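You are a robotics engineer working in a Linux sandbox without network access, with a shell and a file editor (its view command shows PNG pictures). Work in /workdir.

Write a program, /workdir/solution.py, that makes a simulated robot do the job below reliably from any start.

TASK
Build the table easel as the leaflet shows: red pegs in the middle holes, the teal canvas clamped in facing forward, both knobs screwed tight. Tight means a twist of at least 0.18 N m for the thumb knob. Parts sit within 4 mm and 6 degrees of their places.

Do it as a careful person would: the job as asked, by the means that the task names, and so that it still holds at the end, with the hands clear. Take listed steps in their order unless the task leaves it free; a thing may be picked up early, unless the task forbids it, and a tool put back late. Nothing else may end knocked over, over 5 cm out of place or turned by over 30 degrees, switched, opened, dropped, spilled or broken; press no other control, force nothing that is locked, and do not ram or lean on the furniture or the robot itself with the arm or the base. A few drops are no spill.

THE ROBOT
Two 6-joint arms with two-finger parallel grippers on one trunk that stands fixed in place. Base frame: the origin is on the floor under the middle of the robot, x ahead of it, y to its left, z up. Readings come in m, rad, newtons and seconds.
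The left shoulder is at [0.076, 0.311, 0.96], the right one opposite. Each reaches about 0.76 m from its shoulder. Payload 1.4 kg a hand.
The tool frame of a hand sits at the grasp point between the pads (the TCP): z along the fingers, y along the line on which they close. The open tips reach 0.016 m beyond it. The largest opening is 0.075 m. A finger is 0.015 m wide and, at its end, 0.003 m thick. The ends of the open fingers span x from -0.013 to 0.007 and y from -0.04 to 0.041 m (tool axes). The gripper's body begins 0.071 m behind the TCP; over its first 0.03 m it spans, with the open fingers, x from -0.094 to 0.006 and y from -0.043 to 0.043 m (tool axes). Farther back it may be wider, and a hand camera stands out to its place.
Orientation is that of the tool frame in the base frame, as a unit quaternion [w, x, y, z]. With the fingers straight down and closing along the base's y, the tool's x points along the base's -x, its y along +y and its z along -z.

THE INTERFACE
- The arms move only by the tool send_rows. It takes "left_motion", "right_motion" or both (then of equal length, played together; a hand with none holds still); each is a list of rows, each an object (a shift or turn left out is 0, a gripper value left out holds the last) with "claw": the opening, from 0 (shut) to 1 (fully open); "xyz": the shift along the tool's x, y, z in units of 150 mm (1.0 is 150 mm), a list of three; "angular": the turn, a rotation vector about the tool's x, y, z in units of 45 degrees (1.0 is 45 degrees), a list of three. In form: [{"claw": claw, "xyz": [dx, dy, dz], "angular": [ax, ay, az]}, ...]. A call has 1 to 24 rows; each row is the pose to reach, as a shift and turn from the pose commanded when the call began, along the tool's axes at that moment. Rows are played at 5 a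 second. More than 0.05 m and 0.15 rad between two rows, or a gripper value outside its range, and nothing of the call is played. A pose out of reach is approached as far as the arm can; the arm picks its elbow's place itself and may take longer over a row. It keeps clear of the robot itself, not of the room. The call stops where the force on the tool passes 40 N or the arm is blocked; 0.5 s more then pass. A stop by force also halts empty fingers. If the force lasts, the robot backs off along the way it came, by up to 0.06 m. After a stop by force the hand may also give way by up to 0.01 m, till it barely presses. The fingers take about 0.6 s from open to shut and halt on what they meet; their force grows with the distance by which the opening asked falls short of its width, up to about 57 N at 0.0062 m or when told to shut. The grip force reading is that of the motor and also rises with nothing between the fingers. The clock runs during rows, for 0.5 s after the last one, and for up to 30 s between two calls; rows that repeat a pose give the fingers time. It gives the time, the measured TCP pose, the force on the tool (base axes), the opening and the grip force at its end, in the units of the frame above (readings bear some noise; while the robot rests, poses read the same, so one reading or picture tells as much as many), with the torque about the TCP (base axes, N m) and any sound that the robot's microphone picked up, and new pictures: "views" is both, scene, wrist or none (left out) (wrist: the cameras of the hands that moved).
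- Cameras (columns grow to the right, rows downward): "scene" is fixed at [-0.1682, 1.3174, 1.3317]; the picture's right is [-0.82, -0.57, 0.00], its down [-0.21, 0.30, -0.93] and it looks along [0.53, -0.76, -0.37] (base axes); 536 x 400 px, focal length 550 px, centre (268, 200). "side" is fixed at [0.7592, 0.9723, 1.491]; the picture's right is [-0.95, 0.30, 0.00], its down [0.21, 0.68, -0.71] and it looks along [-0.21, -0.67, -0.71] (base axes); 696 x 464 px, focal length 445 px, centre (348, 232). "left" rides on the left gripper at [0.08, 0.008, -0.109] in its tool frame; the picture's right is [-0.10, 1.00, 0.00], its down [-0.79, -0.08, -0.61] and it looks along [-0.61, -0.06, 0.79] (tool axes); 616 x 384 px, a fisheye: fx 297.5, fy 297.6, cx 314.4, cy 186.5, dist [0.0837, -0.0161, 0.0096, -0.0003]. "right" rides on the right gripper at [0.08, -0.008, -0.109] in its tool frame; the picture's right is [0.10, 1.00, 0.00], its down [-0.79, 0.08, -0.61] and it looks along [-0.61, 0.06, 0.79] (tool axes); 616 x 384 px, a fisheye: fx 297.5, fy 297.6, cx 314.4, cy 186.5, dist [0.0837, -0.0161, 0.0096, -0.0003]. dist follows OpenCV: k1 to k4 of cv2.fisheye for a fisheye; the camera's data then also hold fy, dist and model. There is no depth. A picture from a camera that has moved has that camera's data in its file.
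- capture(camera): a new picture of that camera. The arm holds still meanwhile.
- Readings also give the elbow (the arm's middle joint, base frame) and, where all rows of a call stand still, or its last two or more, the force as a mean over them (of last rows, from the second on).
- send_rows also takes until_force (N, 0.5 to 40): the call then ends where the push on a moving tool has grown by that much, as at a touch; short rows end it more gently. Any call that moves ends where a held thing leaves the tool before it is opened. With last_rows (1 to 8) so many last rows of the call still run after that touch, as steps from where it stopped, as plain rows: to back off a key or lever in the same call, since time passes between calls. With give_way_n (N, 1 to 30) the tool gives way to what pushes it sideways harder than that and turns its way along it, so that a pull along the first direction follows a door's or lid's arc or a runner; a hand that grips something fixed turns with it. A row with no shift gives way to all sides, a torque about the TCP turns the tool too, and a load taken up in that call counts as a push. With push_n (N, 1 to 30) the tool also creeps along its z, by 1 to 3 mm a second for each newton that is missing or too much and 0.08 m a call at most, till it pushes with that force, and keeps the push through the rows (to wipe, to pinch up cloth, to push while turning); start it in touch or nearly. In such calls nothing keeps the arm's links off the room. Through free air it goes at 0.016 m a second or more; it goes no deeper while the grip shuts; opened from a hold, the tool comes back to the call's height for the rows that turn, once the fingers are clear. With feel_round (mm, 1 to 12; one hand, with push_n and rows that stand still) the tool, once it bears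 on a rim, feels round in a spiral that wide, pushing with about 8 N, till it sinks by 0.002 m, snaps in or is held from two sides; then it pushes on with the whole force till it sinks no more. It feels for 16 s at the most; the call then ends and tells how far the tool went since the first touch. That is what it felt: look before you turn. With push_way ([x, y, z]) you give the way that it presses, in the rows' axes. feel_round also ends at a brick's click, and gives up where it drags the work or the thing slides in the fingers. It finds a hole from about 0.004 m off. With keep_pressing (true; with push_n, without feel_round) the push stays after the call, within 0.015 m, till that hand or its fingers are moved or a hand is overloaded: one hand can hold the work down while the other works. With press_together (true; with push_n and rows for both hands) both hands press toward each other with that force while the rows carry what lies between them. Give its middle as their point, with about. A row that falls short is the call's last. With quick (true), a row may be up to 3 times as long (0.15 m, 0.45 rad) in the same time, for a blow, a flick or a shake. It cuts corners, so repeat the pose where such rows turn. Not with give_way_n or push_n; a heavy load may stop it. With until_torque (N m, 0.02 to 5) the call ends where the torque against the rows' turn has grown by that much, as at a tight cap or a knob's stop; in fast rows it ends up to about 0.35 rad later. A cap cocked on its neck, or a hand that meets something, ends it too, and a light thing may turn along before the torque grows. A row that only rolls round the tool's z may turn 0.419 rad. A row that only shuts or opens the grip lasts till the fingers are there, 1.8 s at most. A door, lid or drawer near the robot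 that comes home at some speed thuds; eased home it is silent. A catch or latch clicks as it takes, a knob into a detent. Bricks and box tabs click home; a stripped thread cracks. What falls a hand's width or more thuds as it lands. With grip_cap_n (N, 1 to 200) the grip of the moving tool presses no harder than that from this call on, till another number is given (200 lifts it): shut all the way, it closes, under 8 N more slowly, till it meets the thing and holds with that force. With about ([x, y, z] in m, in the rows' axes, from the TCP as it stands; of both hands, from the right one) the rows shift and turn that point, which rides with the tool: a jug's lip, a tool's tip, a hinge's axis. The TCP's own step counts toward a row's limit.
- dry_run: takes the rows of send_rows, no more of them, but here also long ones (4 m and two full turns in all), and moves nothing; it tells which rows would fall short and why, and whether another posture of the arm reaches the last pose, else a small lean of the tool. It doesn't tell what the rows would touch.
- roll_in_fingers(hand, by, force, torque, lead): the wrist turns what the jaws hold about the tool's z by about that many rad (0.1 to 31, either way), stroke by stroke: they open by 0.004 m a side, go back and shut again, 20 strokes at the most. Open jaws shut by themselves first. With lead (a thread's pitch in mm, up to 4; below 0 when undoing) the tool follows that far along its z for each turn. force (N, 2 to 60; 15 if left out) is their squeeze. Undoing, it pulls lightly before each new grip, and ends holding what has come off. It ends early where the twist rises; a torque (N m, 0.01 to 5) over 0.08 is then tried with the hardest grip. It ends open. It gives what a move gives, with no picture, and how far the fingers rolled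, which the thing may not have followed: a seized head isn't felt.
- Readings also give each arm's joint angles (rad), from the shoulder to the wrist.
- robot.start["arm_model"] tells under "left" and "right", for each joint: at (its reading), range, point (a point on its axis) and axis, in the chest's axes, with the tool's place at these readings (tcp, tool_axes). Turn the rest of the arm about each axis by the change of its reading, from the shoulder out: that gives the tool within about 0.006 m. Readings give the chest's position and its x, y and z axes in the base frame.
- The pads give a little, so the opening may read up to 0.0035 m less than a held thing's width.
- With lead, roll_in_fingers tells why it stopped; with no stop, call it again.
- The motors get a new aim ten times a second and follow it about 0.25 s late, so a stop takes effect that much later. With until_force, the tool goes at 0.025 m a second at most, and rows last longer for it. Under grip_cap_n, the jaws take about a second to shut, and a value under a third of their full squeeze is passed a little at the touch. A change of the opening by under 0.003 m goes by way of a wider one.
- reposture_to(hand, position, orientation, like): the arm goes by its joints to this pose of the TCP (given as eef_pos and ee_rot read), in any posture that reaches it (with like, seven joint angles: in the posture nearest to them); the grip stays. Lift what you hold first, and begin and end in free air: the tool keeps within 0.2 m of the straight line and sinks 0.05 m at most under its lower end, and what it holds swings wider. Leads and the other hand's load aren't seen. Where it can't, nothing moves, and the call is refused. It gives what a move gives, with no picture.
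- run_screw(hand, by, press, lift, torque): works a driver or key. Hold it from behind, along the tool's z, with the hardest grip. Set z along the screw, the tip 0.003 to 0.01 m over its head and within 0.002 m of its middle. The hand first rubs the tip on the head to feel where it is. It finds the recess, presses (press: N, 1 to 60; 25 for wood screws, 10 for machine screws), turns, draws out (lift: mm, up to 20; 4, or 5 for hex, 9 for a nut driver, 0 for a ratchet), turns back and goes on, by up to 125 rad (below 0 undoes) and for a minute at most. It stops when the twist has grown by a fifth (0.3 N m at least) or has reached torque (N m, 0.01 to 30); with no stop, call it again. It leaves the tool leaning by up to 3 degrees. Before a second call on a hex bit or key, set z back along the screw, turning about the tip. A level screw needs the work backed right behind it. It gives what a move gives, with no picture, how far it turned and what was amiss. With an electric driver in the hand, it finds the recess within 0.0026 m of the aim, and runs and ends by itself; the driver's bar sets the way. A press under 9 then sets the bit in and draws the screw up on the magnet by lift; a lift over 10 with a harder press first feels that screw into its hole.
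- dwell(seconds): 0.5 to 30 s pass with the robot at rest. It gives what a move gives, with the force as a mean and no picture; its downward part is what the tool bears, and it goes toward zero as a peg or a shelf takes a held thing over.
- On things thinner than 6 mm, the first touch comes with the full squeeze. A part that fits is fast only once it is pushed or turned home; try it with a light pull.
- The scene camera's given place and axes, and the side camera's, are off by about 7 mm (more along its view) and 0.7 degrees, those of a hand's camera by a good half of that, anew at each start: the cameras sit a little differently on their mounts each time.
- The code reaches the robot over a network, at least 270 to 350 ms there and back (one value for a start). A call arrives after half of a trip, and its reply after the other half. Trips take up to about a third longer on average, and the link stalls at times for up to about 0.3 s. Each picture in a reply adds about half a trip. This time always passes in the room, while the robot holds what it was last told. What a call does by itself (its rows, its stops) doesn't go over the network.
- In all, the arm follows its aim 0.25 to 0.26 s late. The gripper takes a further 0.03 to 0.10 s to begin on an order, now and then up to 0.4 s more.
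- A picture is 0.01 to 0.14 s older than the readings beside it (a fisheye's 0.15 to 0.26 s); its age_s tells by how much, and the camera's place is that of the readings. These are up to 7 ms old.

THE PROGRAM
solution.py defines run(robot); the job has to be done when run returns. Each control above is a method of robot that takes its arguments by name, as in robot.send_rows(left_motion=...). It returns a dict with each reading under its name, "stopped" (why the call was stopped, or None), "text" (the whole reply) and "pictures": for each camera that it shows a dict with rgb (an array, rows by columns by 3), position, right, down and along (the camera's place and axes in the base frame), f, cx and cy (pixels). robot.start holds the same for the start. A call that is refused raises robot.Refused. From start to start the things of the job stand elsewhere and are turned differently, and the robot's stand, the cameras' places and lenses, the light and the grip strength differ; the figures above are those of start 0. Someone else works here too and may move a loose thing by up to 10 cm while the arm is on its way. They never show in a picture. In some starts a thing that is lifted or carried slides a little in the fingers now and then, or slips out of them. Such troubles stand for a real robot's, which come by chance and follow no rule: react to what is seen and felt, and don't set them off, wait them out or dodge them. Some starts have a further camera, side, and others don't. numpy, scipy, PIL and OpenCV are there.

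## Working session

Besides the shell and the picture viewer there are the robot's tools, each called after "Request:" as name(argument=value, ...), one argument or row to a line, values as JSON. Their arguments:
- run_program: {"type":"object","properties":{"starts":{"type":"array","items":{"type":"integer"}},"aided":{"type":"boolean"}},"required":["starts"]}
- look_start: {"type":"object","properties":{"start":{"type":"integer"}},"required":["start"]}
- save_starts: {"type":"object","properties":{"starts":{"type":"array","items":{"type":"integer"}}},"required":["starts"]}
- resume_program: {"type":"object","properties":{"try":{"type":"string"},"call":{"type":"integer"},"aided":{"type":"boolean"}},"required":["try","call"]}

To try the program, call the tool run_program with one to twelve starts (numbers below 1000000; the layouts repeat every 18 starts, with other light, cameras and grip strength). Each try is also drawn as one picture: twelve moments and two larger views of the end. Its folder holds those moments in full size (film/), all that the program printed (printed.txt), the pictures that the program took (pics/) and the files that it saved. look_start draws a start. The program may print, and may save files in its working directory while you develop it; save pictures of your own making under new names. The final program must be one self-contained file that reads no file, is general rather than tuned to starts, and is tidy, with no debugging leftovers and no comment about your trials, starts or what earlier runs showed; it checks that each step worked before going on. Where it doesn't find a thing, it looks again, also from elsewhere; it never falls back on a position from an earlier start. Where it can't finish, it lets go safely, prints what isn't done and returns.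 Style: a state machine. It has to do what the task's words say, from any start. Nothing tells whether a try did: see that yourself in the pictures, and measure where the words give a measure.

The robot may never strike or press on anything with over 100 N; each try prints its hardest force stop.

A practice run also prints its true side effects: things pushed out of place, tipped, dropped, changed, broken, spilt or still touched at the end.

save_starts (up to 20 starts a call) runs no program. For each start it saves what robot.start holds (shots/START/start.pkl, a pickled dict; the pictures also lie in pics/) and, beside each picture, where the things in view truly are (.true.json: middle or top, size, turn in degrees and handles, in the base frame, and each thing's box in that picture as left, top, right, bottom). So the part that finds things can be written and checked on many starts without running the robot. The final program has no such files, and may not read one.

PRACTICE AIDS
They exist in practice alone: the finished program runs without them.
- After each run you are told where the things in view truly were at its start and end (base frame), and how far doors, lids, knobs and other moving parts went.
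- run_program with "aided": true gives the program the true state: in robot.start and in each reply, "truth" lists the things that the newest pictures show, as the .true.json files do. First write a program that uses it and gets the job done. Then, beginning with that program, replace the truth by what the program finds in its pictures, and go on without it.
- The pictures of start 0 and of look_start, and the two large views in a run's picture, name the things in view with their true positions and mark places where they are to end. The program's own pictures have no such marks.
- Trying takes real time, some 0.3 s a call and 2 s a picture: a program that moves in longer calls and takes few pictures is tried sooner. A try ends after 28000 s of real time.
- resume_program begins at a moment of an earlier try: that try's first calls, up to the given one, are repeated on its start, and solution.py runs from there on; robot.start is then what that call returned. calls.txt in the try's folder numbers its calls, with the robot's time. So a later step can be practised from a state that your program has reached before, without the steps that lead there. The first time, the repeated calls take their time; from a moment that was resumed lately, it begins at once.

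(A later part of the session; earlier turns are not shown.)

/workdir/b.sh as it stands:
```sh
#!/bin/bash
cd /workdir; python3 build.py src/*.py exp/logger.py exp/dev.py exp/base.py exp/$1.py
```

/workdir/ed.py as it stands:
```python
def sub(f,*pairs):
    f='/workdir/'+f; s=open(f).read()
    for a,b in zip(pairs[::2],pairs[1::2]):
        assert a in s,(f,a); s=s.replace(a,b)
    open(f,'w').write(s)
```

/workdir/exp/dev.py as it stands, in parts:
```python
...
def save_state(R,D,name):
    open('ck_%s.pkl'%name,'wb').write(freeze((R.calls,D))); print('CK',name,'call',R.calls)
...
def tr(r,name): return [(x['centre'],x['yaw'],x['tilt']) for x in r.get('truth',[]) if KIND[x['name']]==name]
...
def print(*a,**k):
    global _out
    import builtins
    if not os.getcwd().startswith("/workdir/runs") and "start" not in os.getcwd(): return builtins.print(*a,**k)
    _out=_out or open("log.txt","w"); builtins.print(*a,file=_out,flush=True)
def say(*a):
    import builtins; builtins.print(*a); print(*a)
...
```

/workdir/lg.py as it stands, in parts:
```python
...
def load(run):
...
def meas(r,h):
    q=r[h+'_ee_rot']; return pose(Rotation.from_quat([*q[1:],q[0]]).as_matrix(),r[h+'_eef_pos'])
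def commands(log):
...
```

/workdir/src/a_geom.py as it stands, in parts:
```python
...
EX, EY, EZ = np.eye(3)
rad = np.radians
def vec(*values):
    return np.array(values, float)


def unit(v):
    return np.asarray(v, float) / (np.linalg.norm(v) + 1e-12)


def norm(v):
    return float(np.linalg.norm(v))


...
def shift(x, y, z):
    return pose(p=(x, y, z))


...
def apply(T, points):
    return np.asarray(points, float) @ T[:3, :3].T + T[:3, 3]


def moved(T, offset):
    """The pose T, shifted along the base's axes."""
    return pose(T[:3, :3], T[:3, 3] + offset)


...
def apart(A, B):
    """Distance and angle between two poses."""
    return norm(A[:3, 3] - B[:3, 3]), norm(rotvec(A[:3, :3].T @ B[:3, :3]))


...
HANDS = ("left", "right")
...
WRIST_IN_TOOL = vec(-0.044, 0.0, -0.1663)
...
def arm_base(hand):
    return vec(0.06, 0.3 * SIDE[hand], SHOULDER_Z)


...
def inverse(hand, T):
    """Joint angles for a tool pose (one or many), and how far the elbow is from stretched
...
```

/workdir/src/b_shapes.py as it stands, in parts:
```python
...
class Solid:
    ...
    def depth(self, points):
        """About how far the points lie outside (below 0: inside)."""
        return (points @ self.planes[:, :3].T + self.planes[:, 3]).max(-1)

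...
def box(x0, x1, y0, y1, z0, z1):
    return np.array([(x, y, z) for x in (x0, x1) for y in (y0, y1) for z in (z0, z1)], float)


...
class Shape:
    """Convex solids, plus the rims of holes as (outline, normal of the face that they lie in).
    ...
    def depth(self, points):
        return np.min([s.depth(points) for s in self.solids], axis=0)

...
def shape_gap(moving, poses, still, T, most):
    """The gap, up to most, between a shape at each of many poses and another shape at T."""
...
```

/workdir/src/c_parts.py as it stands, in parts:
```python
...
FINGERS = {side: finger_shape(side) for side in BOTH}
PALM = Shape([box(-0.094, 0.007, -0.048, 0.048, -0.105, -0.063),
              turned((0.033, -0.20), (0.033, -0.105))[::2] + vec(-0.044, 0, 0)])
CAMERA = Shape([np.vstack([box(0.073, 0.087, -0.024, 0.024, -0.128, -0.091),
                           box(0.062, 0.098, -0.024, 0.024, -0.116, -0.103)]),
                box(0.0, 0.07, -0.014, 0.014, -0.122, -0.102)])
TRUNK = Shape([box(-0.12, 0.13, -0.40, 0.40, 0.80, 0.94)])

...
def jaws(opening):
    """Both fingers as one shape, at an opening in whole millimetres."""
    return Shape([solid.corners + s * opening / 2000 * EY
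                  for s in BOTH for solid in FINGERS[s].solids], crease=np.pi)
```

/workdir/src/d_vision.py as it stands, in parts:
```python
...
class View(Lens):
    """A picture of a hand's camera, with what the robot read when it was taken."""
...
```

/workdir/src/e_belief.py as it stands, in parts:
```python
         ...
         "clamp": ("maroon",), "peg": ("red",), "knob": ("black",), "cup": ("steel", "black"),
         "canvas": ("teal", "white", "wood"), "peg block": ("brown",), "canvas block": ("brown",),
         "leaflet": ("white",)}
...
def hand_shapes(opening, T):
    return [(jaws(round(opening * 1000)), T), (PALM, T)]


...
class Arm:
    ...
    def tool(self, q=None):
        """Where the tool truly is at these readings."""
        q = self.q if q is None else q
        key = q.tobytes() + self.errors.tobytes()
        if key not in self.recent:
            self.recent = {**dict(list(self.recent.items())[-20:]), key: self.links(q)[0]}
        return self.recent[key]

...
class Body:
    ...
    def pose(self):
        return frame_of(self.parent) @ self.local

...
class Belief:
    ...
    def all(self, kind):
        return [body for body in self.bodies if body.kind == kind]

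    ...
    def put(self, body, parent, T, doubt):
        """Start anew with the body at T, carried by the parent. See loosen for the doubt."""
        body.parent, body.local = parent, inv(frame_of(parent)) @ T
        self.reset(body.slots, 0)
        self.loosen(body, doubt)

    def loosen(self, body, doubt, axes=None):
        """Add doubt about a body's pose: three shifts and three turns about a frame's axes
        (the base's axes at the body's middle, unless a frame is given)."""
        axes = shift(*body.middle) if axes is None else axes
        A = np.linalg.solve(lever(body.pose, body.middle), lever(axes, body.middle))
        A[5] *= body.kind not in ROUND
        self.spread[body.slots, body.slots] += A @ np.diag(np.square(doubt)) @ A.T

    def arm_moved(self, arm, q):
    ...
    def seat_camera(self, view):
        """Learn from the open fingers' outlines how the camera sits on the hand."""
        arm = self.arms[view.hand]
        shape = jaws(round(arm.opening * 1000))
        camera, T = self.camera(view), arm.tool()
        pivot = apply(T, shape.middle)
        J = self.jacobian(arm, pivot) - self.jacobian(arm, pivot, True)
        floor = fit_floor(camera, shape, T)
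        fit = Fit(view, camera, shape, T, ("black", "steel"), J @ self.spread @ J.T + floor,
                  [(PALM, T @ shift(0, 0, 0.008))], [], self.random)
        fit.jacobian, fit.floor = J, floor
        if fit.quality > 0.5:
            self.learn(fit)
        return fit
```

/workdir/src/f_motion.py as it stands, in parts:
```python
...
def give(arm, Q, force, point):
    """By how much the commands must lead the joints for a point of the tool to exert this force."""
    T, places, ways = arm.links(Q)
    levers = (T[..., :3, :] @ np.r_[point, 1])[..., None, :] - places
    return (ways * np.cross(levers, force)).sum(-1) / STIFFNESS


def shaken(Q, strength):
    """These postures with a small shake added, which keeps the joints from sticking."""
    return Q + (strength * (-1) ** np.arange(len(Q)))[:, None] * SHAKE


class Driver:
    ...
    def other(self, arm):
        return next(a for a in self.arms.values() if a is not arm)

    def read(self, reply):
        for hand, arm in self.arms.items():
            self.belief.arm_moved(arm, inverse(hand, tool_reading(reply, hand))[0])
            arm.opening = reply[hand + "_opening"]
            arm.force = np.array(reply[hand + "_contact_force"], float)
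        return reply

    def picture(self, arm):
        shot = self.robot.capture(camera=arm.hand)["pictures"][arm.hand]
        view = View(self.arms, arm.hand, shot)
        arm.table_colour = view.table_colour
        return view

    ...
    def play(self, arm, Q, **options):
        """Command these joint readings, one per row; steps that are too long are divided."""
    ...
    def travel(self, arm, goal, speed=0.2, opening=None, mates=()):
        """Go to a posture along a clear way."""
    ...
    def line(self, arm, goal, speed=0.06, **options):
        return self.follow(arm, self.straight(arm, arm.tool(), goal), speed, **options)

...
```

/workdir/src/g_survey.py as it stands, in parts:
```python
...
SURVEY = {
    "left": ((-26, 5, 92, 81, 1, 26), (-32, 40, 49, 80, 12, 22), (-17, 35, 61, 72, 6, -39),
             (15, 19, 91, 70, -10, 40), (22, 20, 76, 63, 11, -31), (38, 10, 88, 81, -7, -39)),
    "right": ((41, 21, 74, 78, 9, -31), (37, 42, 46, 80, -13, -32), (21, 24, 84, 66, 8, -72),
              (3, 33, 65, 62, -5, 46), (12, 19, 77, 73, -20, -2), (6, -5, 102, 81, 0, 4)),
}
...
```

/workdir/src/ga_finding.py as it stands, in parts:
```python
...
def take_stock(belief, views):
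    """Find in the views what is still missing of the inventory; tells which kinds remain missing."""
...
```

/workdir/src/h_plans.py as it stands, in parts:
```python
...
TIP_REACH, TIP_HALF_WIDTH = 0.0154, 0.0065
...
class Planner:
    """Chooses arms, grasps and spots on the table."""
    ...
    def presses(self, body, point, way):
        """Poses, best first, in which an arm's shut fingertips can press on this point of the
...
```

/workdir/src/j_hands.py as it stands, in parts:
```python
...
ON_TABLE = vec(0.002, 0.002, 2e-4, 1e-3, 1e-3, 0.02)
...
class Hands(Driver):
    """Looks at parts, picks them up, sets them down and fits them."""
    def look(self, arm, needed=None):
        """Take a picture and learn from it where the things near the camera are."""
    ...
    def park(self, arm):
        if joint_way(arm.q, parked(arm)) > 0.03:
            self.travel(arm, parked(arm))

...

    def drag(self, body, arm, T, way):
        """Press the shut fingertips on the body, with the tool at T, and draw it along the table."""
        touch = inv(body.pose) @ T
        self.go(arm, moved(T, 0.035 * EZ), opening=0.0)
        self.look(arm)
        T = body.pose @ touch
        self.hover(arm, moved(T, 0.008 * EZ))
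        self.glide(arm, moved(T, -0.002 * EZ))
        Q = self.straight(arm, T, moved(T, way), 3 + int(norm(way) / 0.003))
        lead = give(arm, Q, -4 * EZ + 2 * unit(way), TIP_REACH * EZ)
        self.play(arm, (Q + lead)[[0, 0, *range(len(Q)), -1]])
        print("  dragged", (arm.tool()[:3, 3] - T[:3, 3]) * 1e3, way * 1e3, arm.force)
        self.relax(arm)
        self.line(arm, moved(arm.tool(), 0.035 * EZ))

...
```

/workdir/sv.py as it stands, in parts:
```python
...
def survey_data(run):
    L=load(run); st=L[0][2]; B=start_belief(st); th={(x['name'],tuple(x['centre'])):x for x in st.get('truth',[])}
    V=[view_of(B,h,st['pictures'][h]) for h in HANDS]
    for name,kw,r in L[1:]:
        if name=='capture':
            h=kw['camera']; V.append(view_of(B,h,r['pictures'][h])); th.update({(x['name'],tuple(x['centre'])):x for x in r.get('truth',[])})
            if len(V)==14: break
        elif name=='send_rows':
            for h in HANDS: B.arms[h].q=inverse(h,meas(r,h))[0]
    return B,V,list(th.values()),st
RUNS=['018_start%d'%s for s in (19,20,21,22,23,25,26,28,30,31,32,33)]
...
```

View /workdir/tmp/a.png

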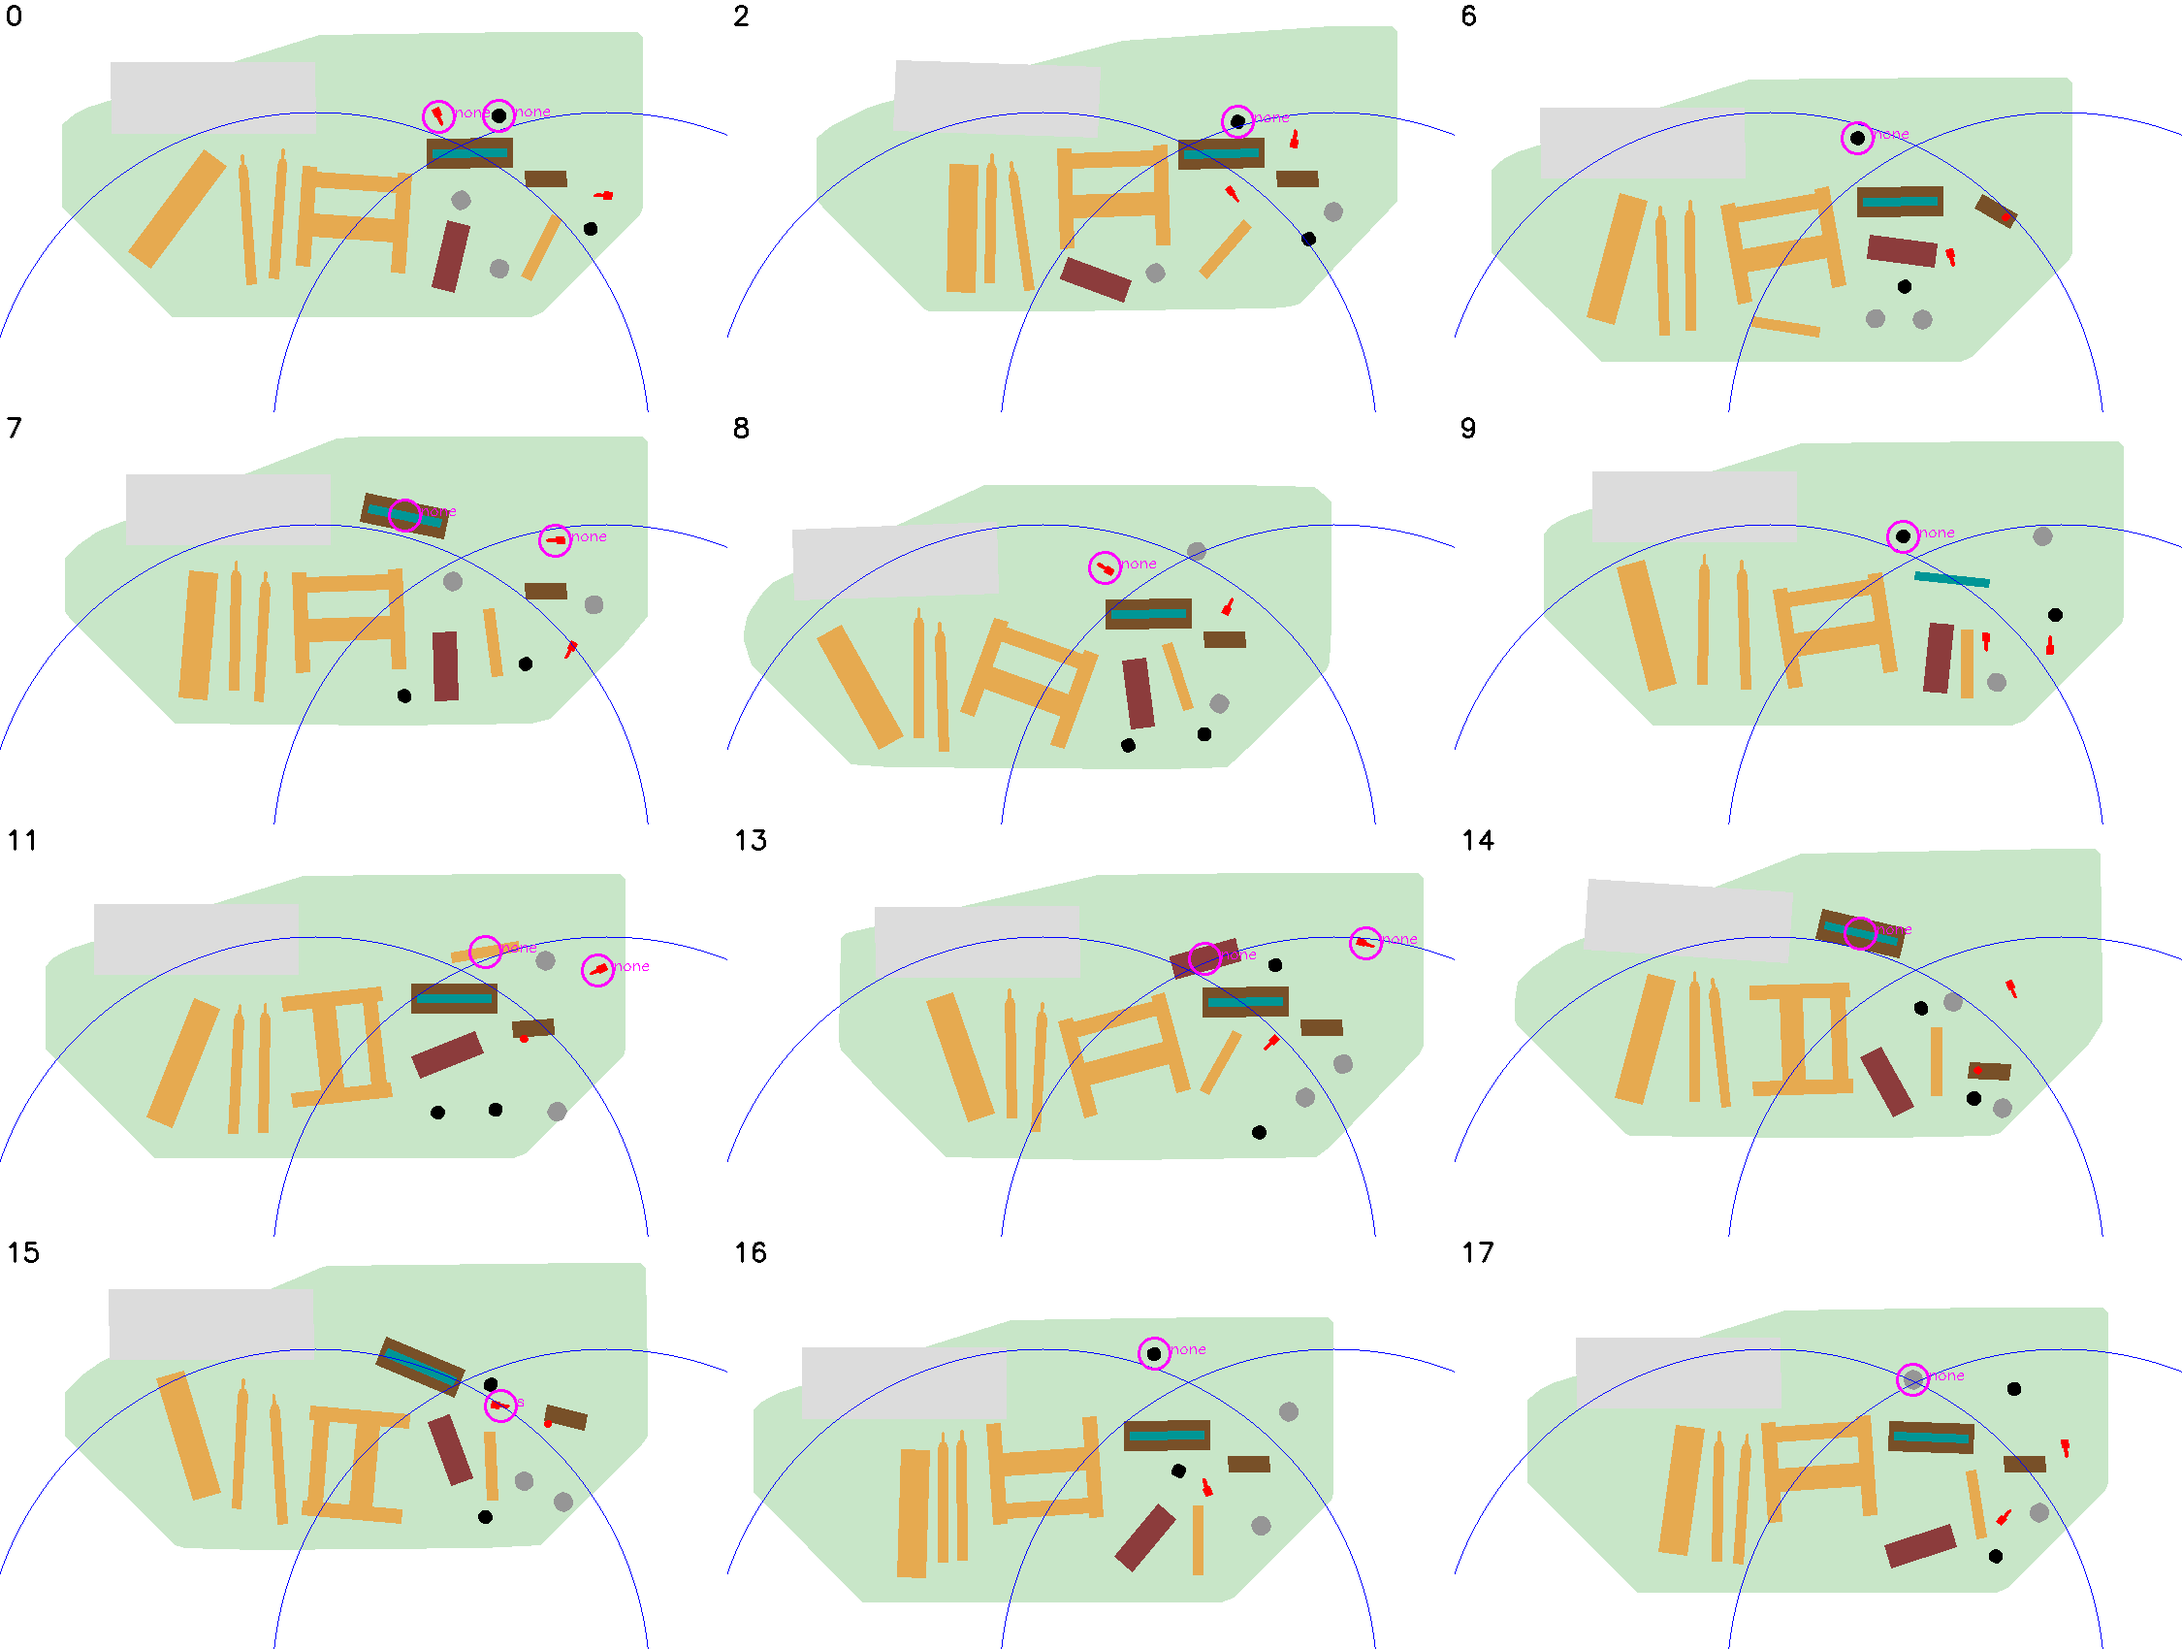

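```bash
cd /workdir; export OMP_NUM_THREADS=1 OPENBLAS_NUM_THREADS=1; cat > t.py <<'E'
exec(open("sv.py").read())
def ev(run,cond,n=3):
    L=load(run); rows=list(commands(L))
    for k,(i,h,C,r) in enumerate(rows):
        if cond(k,i,h,C,r):
            for i2,h2,C2,r2 in rows[max(k-n,0):k+1]:
                M=meas(r2,h2); q,b=inverse(h2,M); qc,bc=inverse(h2,C2)
                print(run,i2,h2,'t',r2['time_s'],'pos',M[:3,3]*1e3,'q',np.degrees(q),'cmd-q',np.degrees(qc-q),'bend %.2f %.2f'%(b,bc),'F',np.array(r2[h2+'_contact_force']),(r2['stopped'] or '')[:60])
                print('      trunk gaps',[round(1e3*shape_gap(s,M[None],TRUNK,np.eye(4),0.2)[0]) for s in (jaws(40),PALM,CAMERA)],[round(1e3*shape_gap(s,C2[None],TRUNK,np.eye(4),0.2)[0]) for s in (jaws(40),PALM,CAMERA)],'cam',apply(M,CAMERA.middle)*1e3,'wrist',apply(M,WRIST_IN_TOOL)*1e3, r2['text'].split('\n')[-1][-200:] if 'chest axes' not in r2['text'].split('\n')[-1] else '')
            print(); return
ev('018_start19',lambda k,i,h,C,r:r['stopped'],1)
ev('018_start28',lambda k,i,h,C,r:r['stopped'],2)
ev('018_start22',lambda k,i,h,C,r:apart(C,meas(r,h))[0]>0.027 and r['time_s']>200,2)
# spurious force against elbow bend
D=[]
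for run in RUNS+['014_start5']:
    for i,h,C,r in commands(load(run)):
        D.append((inverse(h,meas(r,h))[1],norm(r[h+'_contact_force'])))
D=np.array(D)
for lo,hi in ((0,.2),(.2,.3),(.3,.4),(.4,.6),(.6,.9),(.9,1.5),(1.5,3)):
    m=(D[:,0]>=lo)&(D[:,0]<hi); print(lo,hi,m.sum(),m.any() and np.percentile(D[m,1],[50,90,100]))
E
python3 t.py
```

```text
018_start19 35 left t 71.6 pos [ 416.3  399.4  804.1] q [  14.2   63.0   56.5   81.9    1.1   -7.7] cmd-q [  -0.1   -1.5   -0.2    0.4    0.1   -0.1] bend 0.75 0.74 F [   0.4   -0.3   -1.3] 
      trunk gaps [200, 200, 200] [200, 200, 200] cam [ 410.1  402.4  923.9] wrist [ 516.6  415.4  942.9] 
018_start19 38 left t 79.2 pos [ 538.0  139.2  881.7] q [ -29.6   30.5  125.3  -47.7   35.1   -0.8] cmd-q [  -0.3   -0.7   -2.9   -2.1    0.4    0.2] bend 1.95 1.89 F [  -0.6    0.8   -3.2] stopped in row 24 (left hand): the arm was blocked; the comm
      trunk gaps [200, 200, 200] [200, 200, 200] cam [ 419.6  134.6  863.0] wrist [ 390.2  112.6  965.6] stopped in row 24 (left hand): the arm was blocked; the commanded pose is now the measured one

018_start28 236 right t 392.7 pos [ 707.7 -127.2  775.7] q [  12.7   82.0   26.5   26.7   11.0    7.7] cmd-q [   0.1   -0.5    0.7   -0.4    0.2    0.2] bend 0.22 0.23 F [   5.9    0.6   -1.0] 
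      trunk gaps [200, 200, 200] [200, 200, 200] cam [ 607.1 -177.9  816.9] wrist [ 630.6 -171.2  923.1] 
018_start28 239 right t 396.4 pos [ 708.8 -125.6  762.9] q [  12.8   82.8   28.3   23.5   11.0    7.9] cmd-q [  -0.1    0.2   -0.3    0.2    0.1    0.0] bend 0.25 0.25 F [   1.9    0.8    0.2] 
      trunk gaps [200, 200, 200] [200, 200, 200] cam [ 608.0 -176.9  802.8] wrist [ 630.2 -170.0  909.3] 
018_start28 240 right t 397.5 pos [ 708.2 -124.6  759.1] q [  12.9   82.9   28.8   22.8   11.1    7.9] cmd-q [  -0.2    0.0   -0.8    0.9    0.0   -0.0] bend 0.26 0.25 F [   0.6    0.2    1.4] stopped in row 2 (right hand): the force on the tool passed 
      trunk gaps [200, 200, 200] [200, 200, 200] cam [ 607.5 -176.2  799.0] wrist [ 629.7 -169.4  905.5] stopped in row 2 (right hand): the force on the tool passed its limit at 40 N (the readings are from after the stop); the commanded pose is now the measured one

018_start22 131 left t 229.3 pos [ 276.5  196.2  801.3] q [ -27.1    1.5  148.1   12.7    9.8   30.5] cmd-q [   0.0    0.9    0.3   -0.6   -0.5    0.8] bend 2.34 2.35 F [  -0.8   -0.9    1.8] 
      trunk gaps [116, 74, 13] [112, 76, 11] cam [ 193.0  190.5  887.2] wrist [ 260.4  197.4  972.6] 
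018_start22 134 left t 231.6 pos [ 277.9  195.4  792.6] q [ -27.0    3.8  148.5   10.1    9.7   30.8] cmd-q [   0.0    3.0    1.5   -4.9   -0.1   -0.1] bend 2.35 2.38 F [  -0.6    0.3    1.0] 
      trunk gaps [114, 82, 14] [110, 88, 14] cam [ 194.6  189.4  878.7] wrist [ 262.1  197.1  963.9] 
018_start22 137 left t 233.3 pos [ 278.1  195.1  792.7] q [ -27.0    3.7  148.6    9.9    9.6   30.9] cmd-q [   0.0    9.7    3.7  -13.8   -0.1   -0.3] bend 2.35 2.42 F [   0.7    0.2    0.7] 
      trunk gaps [114, 83, 14] [100, 79, 12] cam [ 194.6  189.3  878.6] wrist [ 261.9  197.1  963.9] 

0 0.2 4 [   2.5    3.5    3.8]
0.2 0.3 18 [   2.4    4.8    6.0]
0.3 0.4 10 [   2.6    3.5    3.9]
0.4 0.6 57 [   3.1    5.2    7.5]
0.6 0.9 199 [   2.3    3.9    7.7]
0.9 1.5 580 [   1.7    3.4   10.2]
1.5 3 740 [   1.4    2.8    7.1]
```

```bash
cd /workdir; export OMP_NUM_THREADS=1 OPENBLAS_NUM_THREADS=1; python3 - <<'E'
from ed import sub
sub('src/c_parts.py','TRUNK = Shape([box(-0.12, 0.13, -0.40, 0.40, 0.80, 0.94)])','TRUNK = Shape([box(-0.12, 0.155, -0.40, 0.40, 0.80, 0.95)])',
'PALM = Shape([box(-0.094, 0.007, -0.048, 0.048, -0.105, -0.063),','PALM = Shape([box(-0.094, 0.007, -0.045, 0.045, -0.105, -0.067),')
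sub('src/e_belief.py','[(PALM, T @ shift(0, 0, 0.008))]','[(PALM, T @ shift(0, 0, 0.012))]','''    return [(jaws(round(opening * 1000)), T), (PALM, T)]''','''    return [(jaws(round(opening * 1000)), T), (PALM, T @ shift(0, 0, 0.004))]''')
sub('src/j_hands.py','''    def drag(self, body, arm, T, way):''','''    def drag(self, body, arm, T, way, force=4.0):''','''lead = give(arm, Q, -4 * EZ + 2 * unit(way), TIP_REACH * EZ)
        self.play(arm, (Q + lead)[[0, 0, *range(len(Q)), -1]])''','''lead = give(arm, Q, force * (0.5 * unit(way) - EZ), TIP_REACH * EZ)
        press = Q[0] + np.linspace(0.25, 1, 4)[:, None] * give(arm, Q[0], -force * EZ, TIP_REACH * EZ)
        Q = np.vstack([press, Q + lead, Q[-1] + lead[-1]])
        self.play(arm, shaken(Q, np.full(len(Q), 0.8)))
        self.look(arm)''')
E
cat > exp/e14.py <<'E'
def survey(R):
    D=Hands(R); B=D.belief; D.planner=Planner(B); L,Rr=D.arms['left'],D.arms['right']
    th={(x['name'],tuple(x['centre'])):x for x in R.start['truth']}
    V=[View(D.arms,h,R.start['pictures'][h]) for h in HANDS]
    for v in V: B.seat_camera(v)
    for a in (Rr,L):
        D.park(D.other(a))
        for q in SURVEY[a.hand]:
            D.travel(a,rad(q)); V.append(D.picture(a))
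    qs={h:a.q for h,a in D.arms.items()}
    say('missing',take_stock(B,V))
    for h,a in D.arms.items(): B.arm_moved(a,qs[h])
    return D
TOP={'knob':vec(0,0,0.02),'cup':vec(0,0,0.028),'rail':vec(0,0,0.012),'clamp':vec(0,-0.005,0.017),'canvas block':vec(0.06,-0.02,0.026),'peg block':vec(0,0,0.026)}
def main(R):
    D=survey(R); B=D.belief; P=D.planner; save_state(R,D,'cal'); rnd=np.random.default_rng(int(R.start['left_eef_pos'][0]*1e4))
    for b in sorted([b for b in B.bodies if b.kind in TOP and b.kind!='peg block'],key=lambda b:-list(TOP).index(b.kind)):
        rest=[o for o in B.bodies if o is not b and not (o.kind=='canvas' and b.kind=='canvas block')]
        for a in rad(vec(180,155,205,130,230,105,255,80,280)):
            way=0.035*vec(np.cos(a),np.sin(a),0); path=np.array([moved(b.pose,s*way) for s in (0.3,0.6,1)])
            if min(shape_gap(b.shape,path,o.shape,o.pose,0.03).min() for o in rest)<0.006 or B.table.depth(apply(path[-1],b.shape.corners)).max()>-0.02: continue
            back=rnd.choice([0,0.004]) if b.kind=='knob' else 0
            pt=apply(b.pose,TOP[b.kind])-back*unit(way)
            if b.kind=='cup': pt=pt-0.004*EZ
            opts=[o for o in P.presses(b,pt,way) if o[2][2,2]>-0.72 and abs(o[2][2,1])>0.5 and o[0]>0.1]
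            if not opts: continue
            w,arm,T=opts[0]; f=float(rnd.choice([2.0,3.5,5.0])); k=b.kind
            before=None
            try:
                n=R.calls; D.drag(b,arm,T,way,f)
            except Trouble as e: say('TROUBLE',e); D.line(arm,moved(arm.tool(),0.04*EZ))
            B.loosen(b,(0.015,0.015,0,0,0,0.2)); old=b.middle; D.look(arm)
            near=min(tr(R.last,k),key=lambda x:norm(np.array(x[0])-b.middle),default=None)
            st=min([x for x in tr(R.start,k)]+[([9,9,9],0,0)],key=lambda x:norm(np.array(x[0])-old))
            say(k,'r %.0f f %.1f back %d tilt %.0f'%(norm((pt-arm_base(arm.hand))[:2])*1e3,f,back*1e3,np.degrees(np.arccos(-T[2,2]))),'way',(way[:2]*1e3).round().tolist(),'seen',((b.middle-old)[:2]*1e3).round().tolist(),'tilt',near and near[2],'call',n)
            if k=='canvas block':
                for c in B.all('canvas'): B.put(c,None,b.pose@IN_GROOVE,ON_TABLE)
            break
E
./b.sh e14
```

```text
built 2467 lines
```

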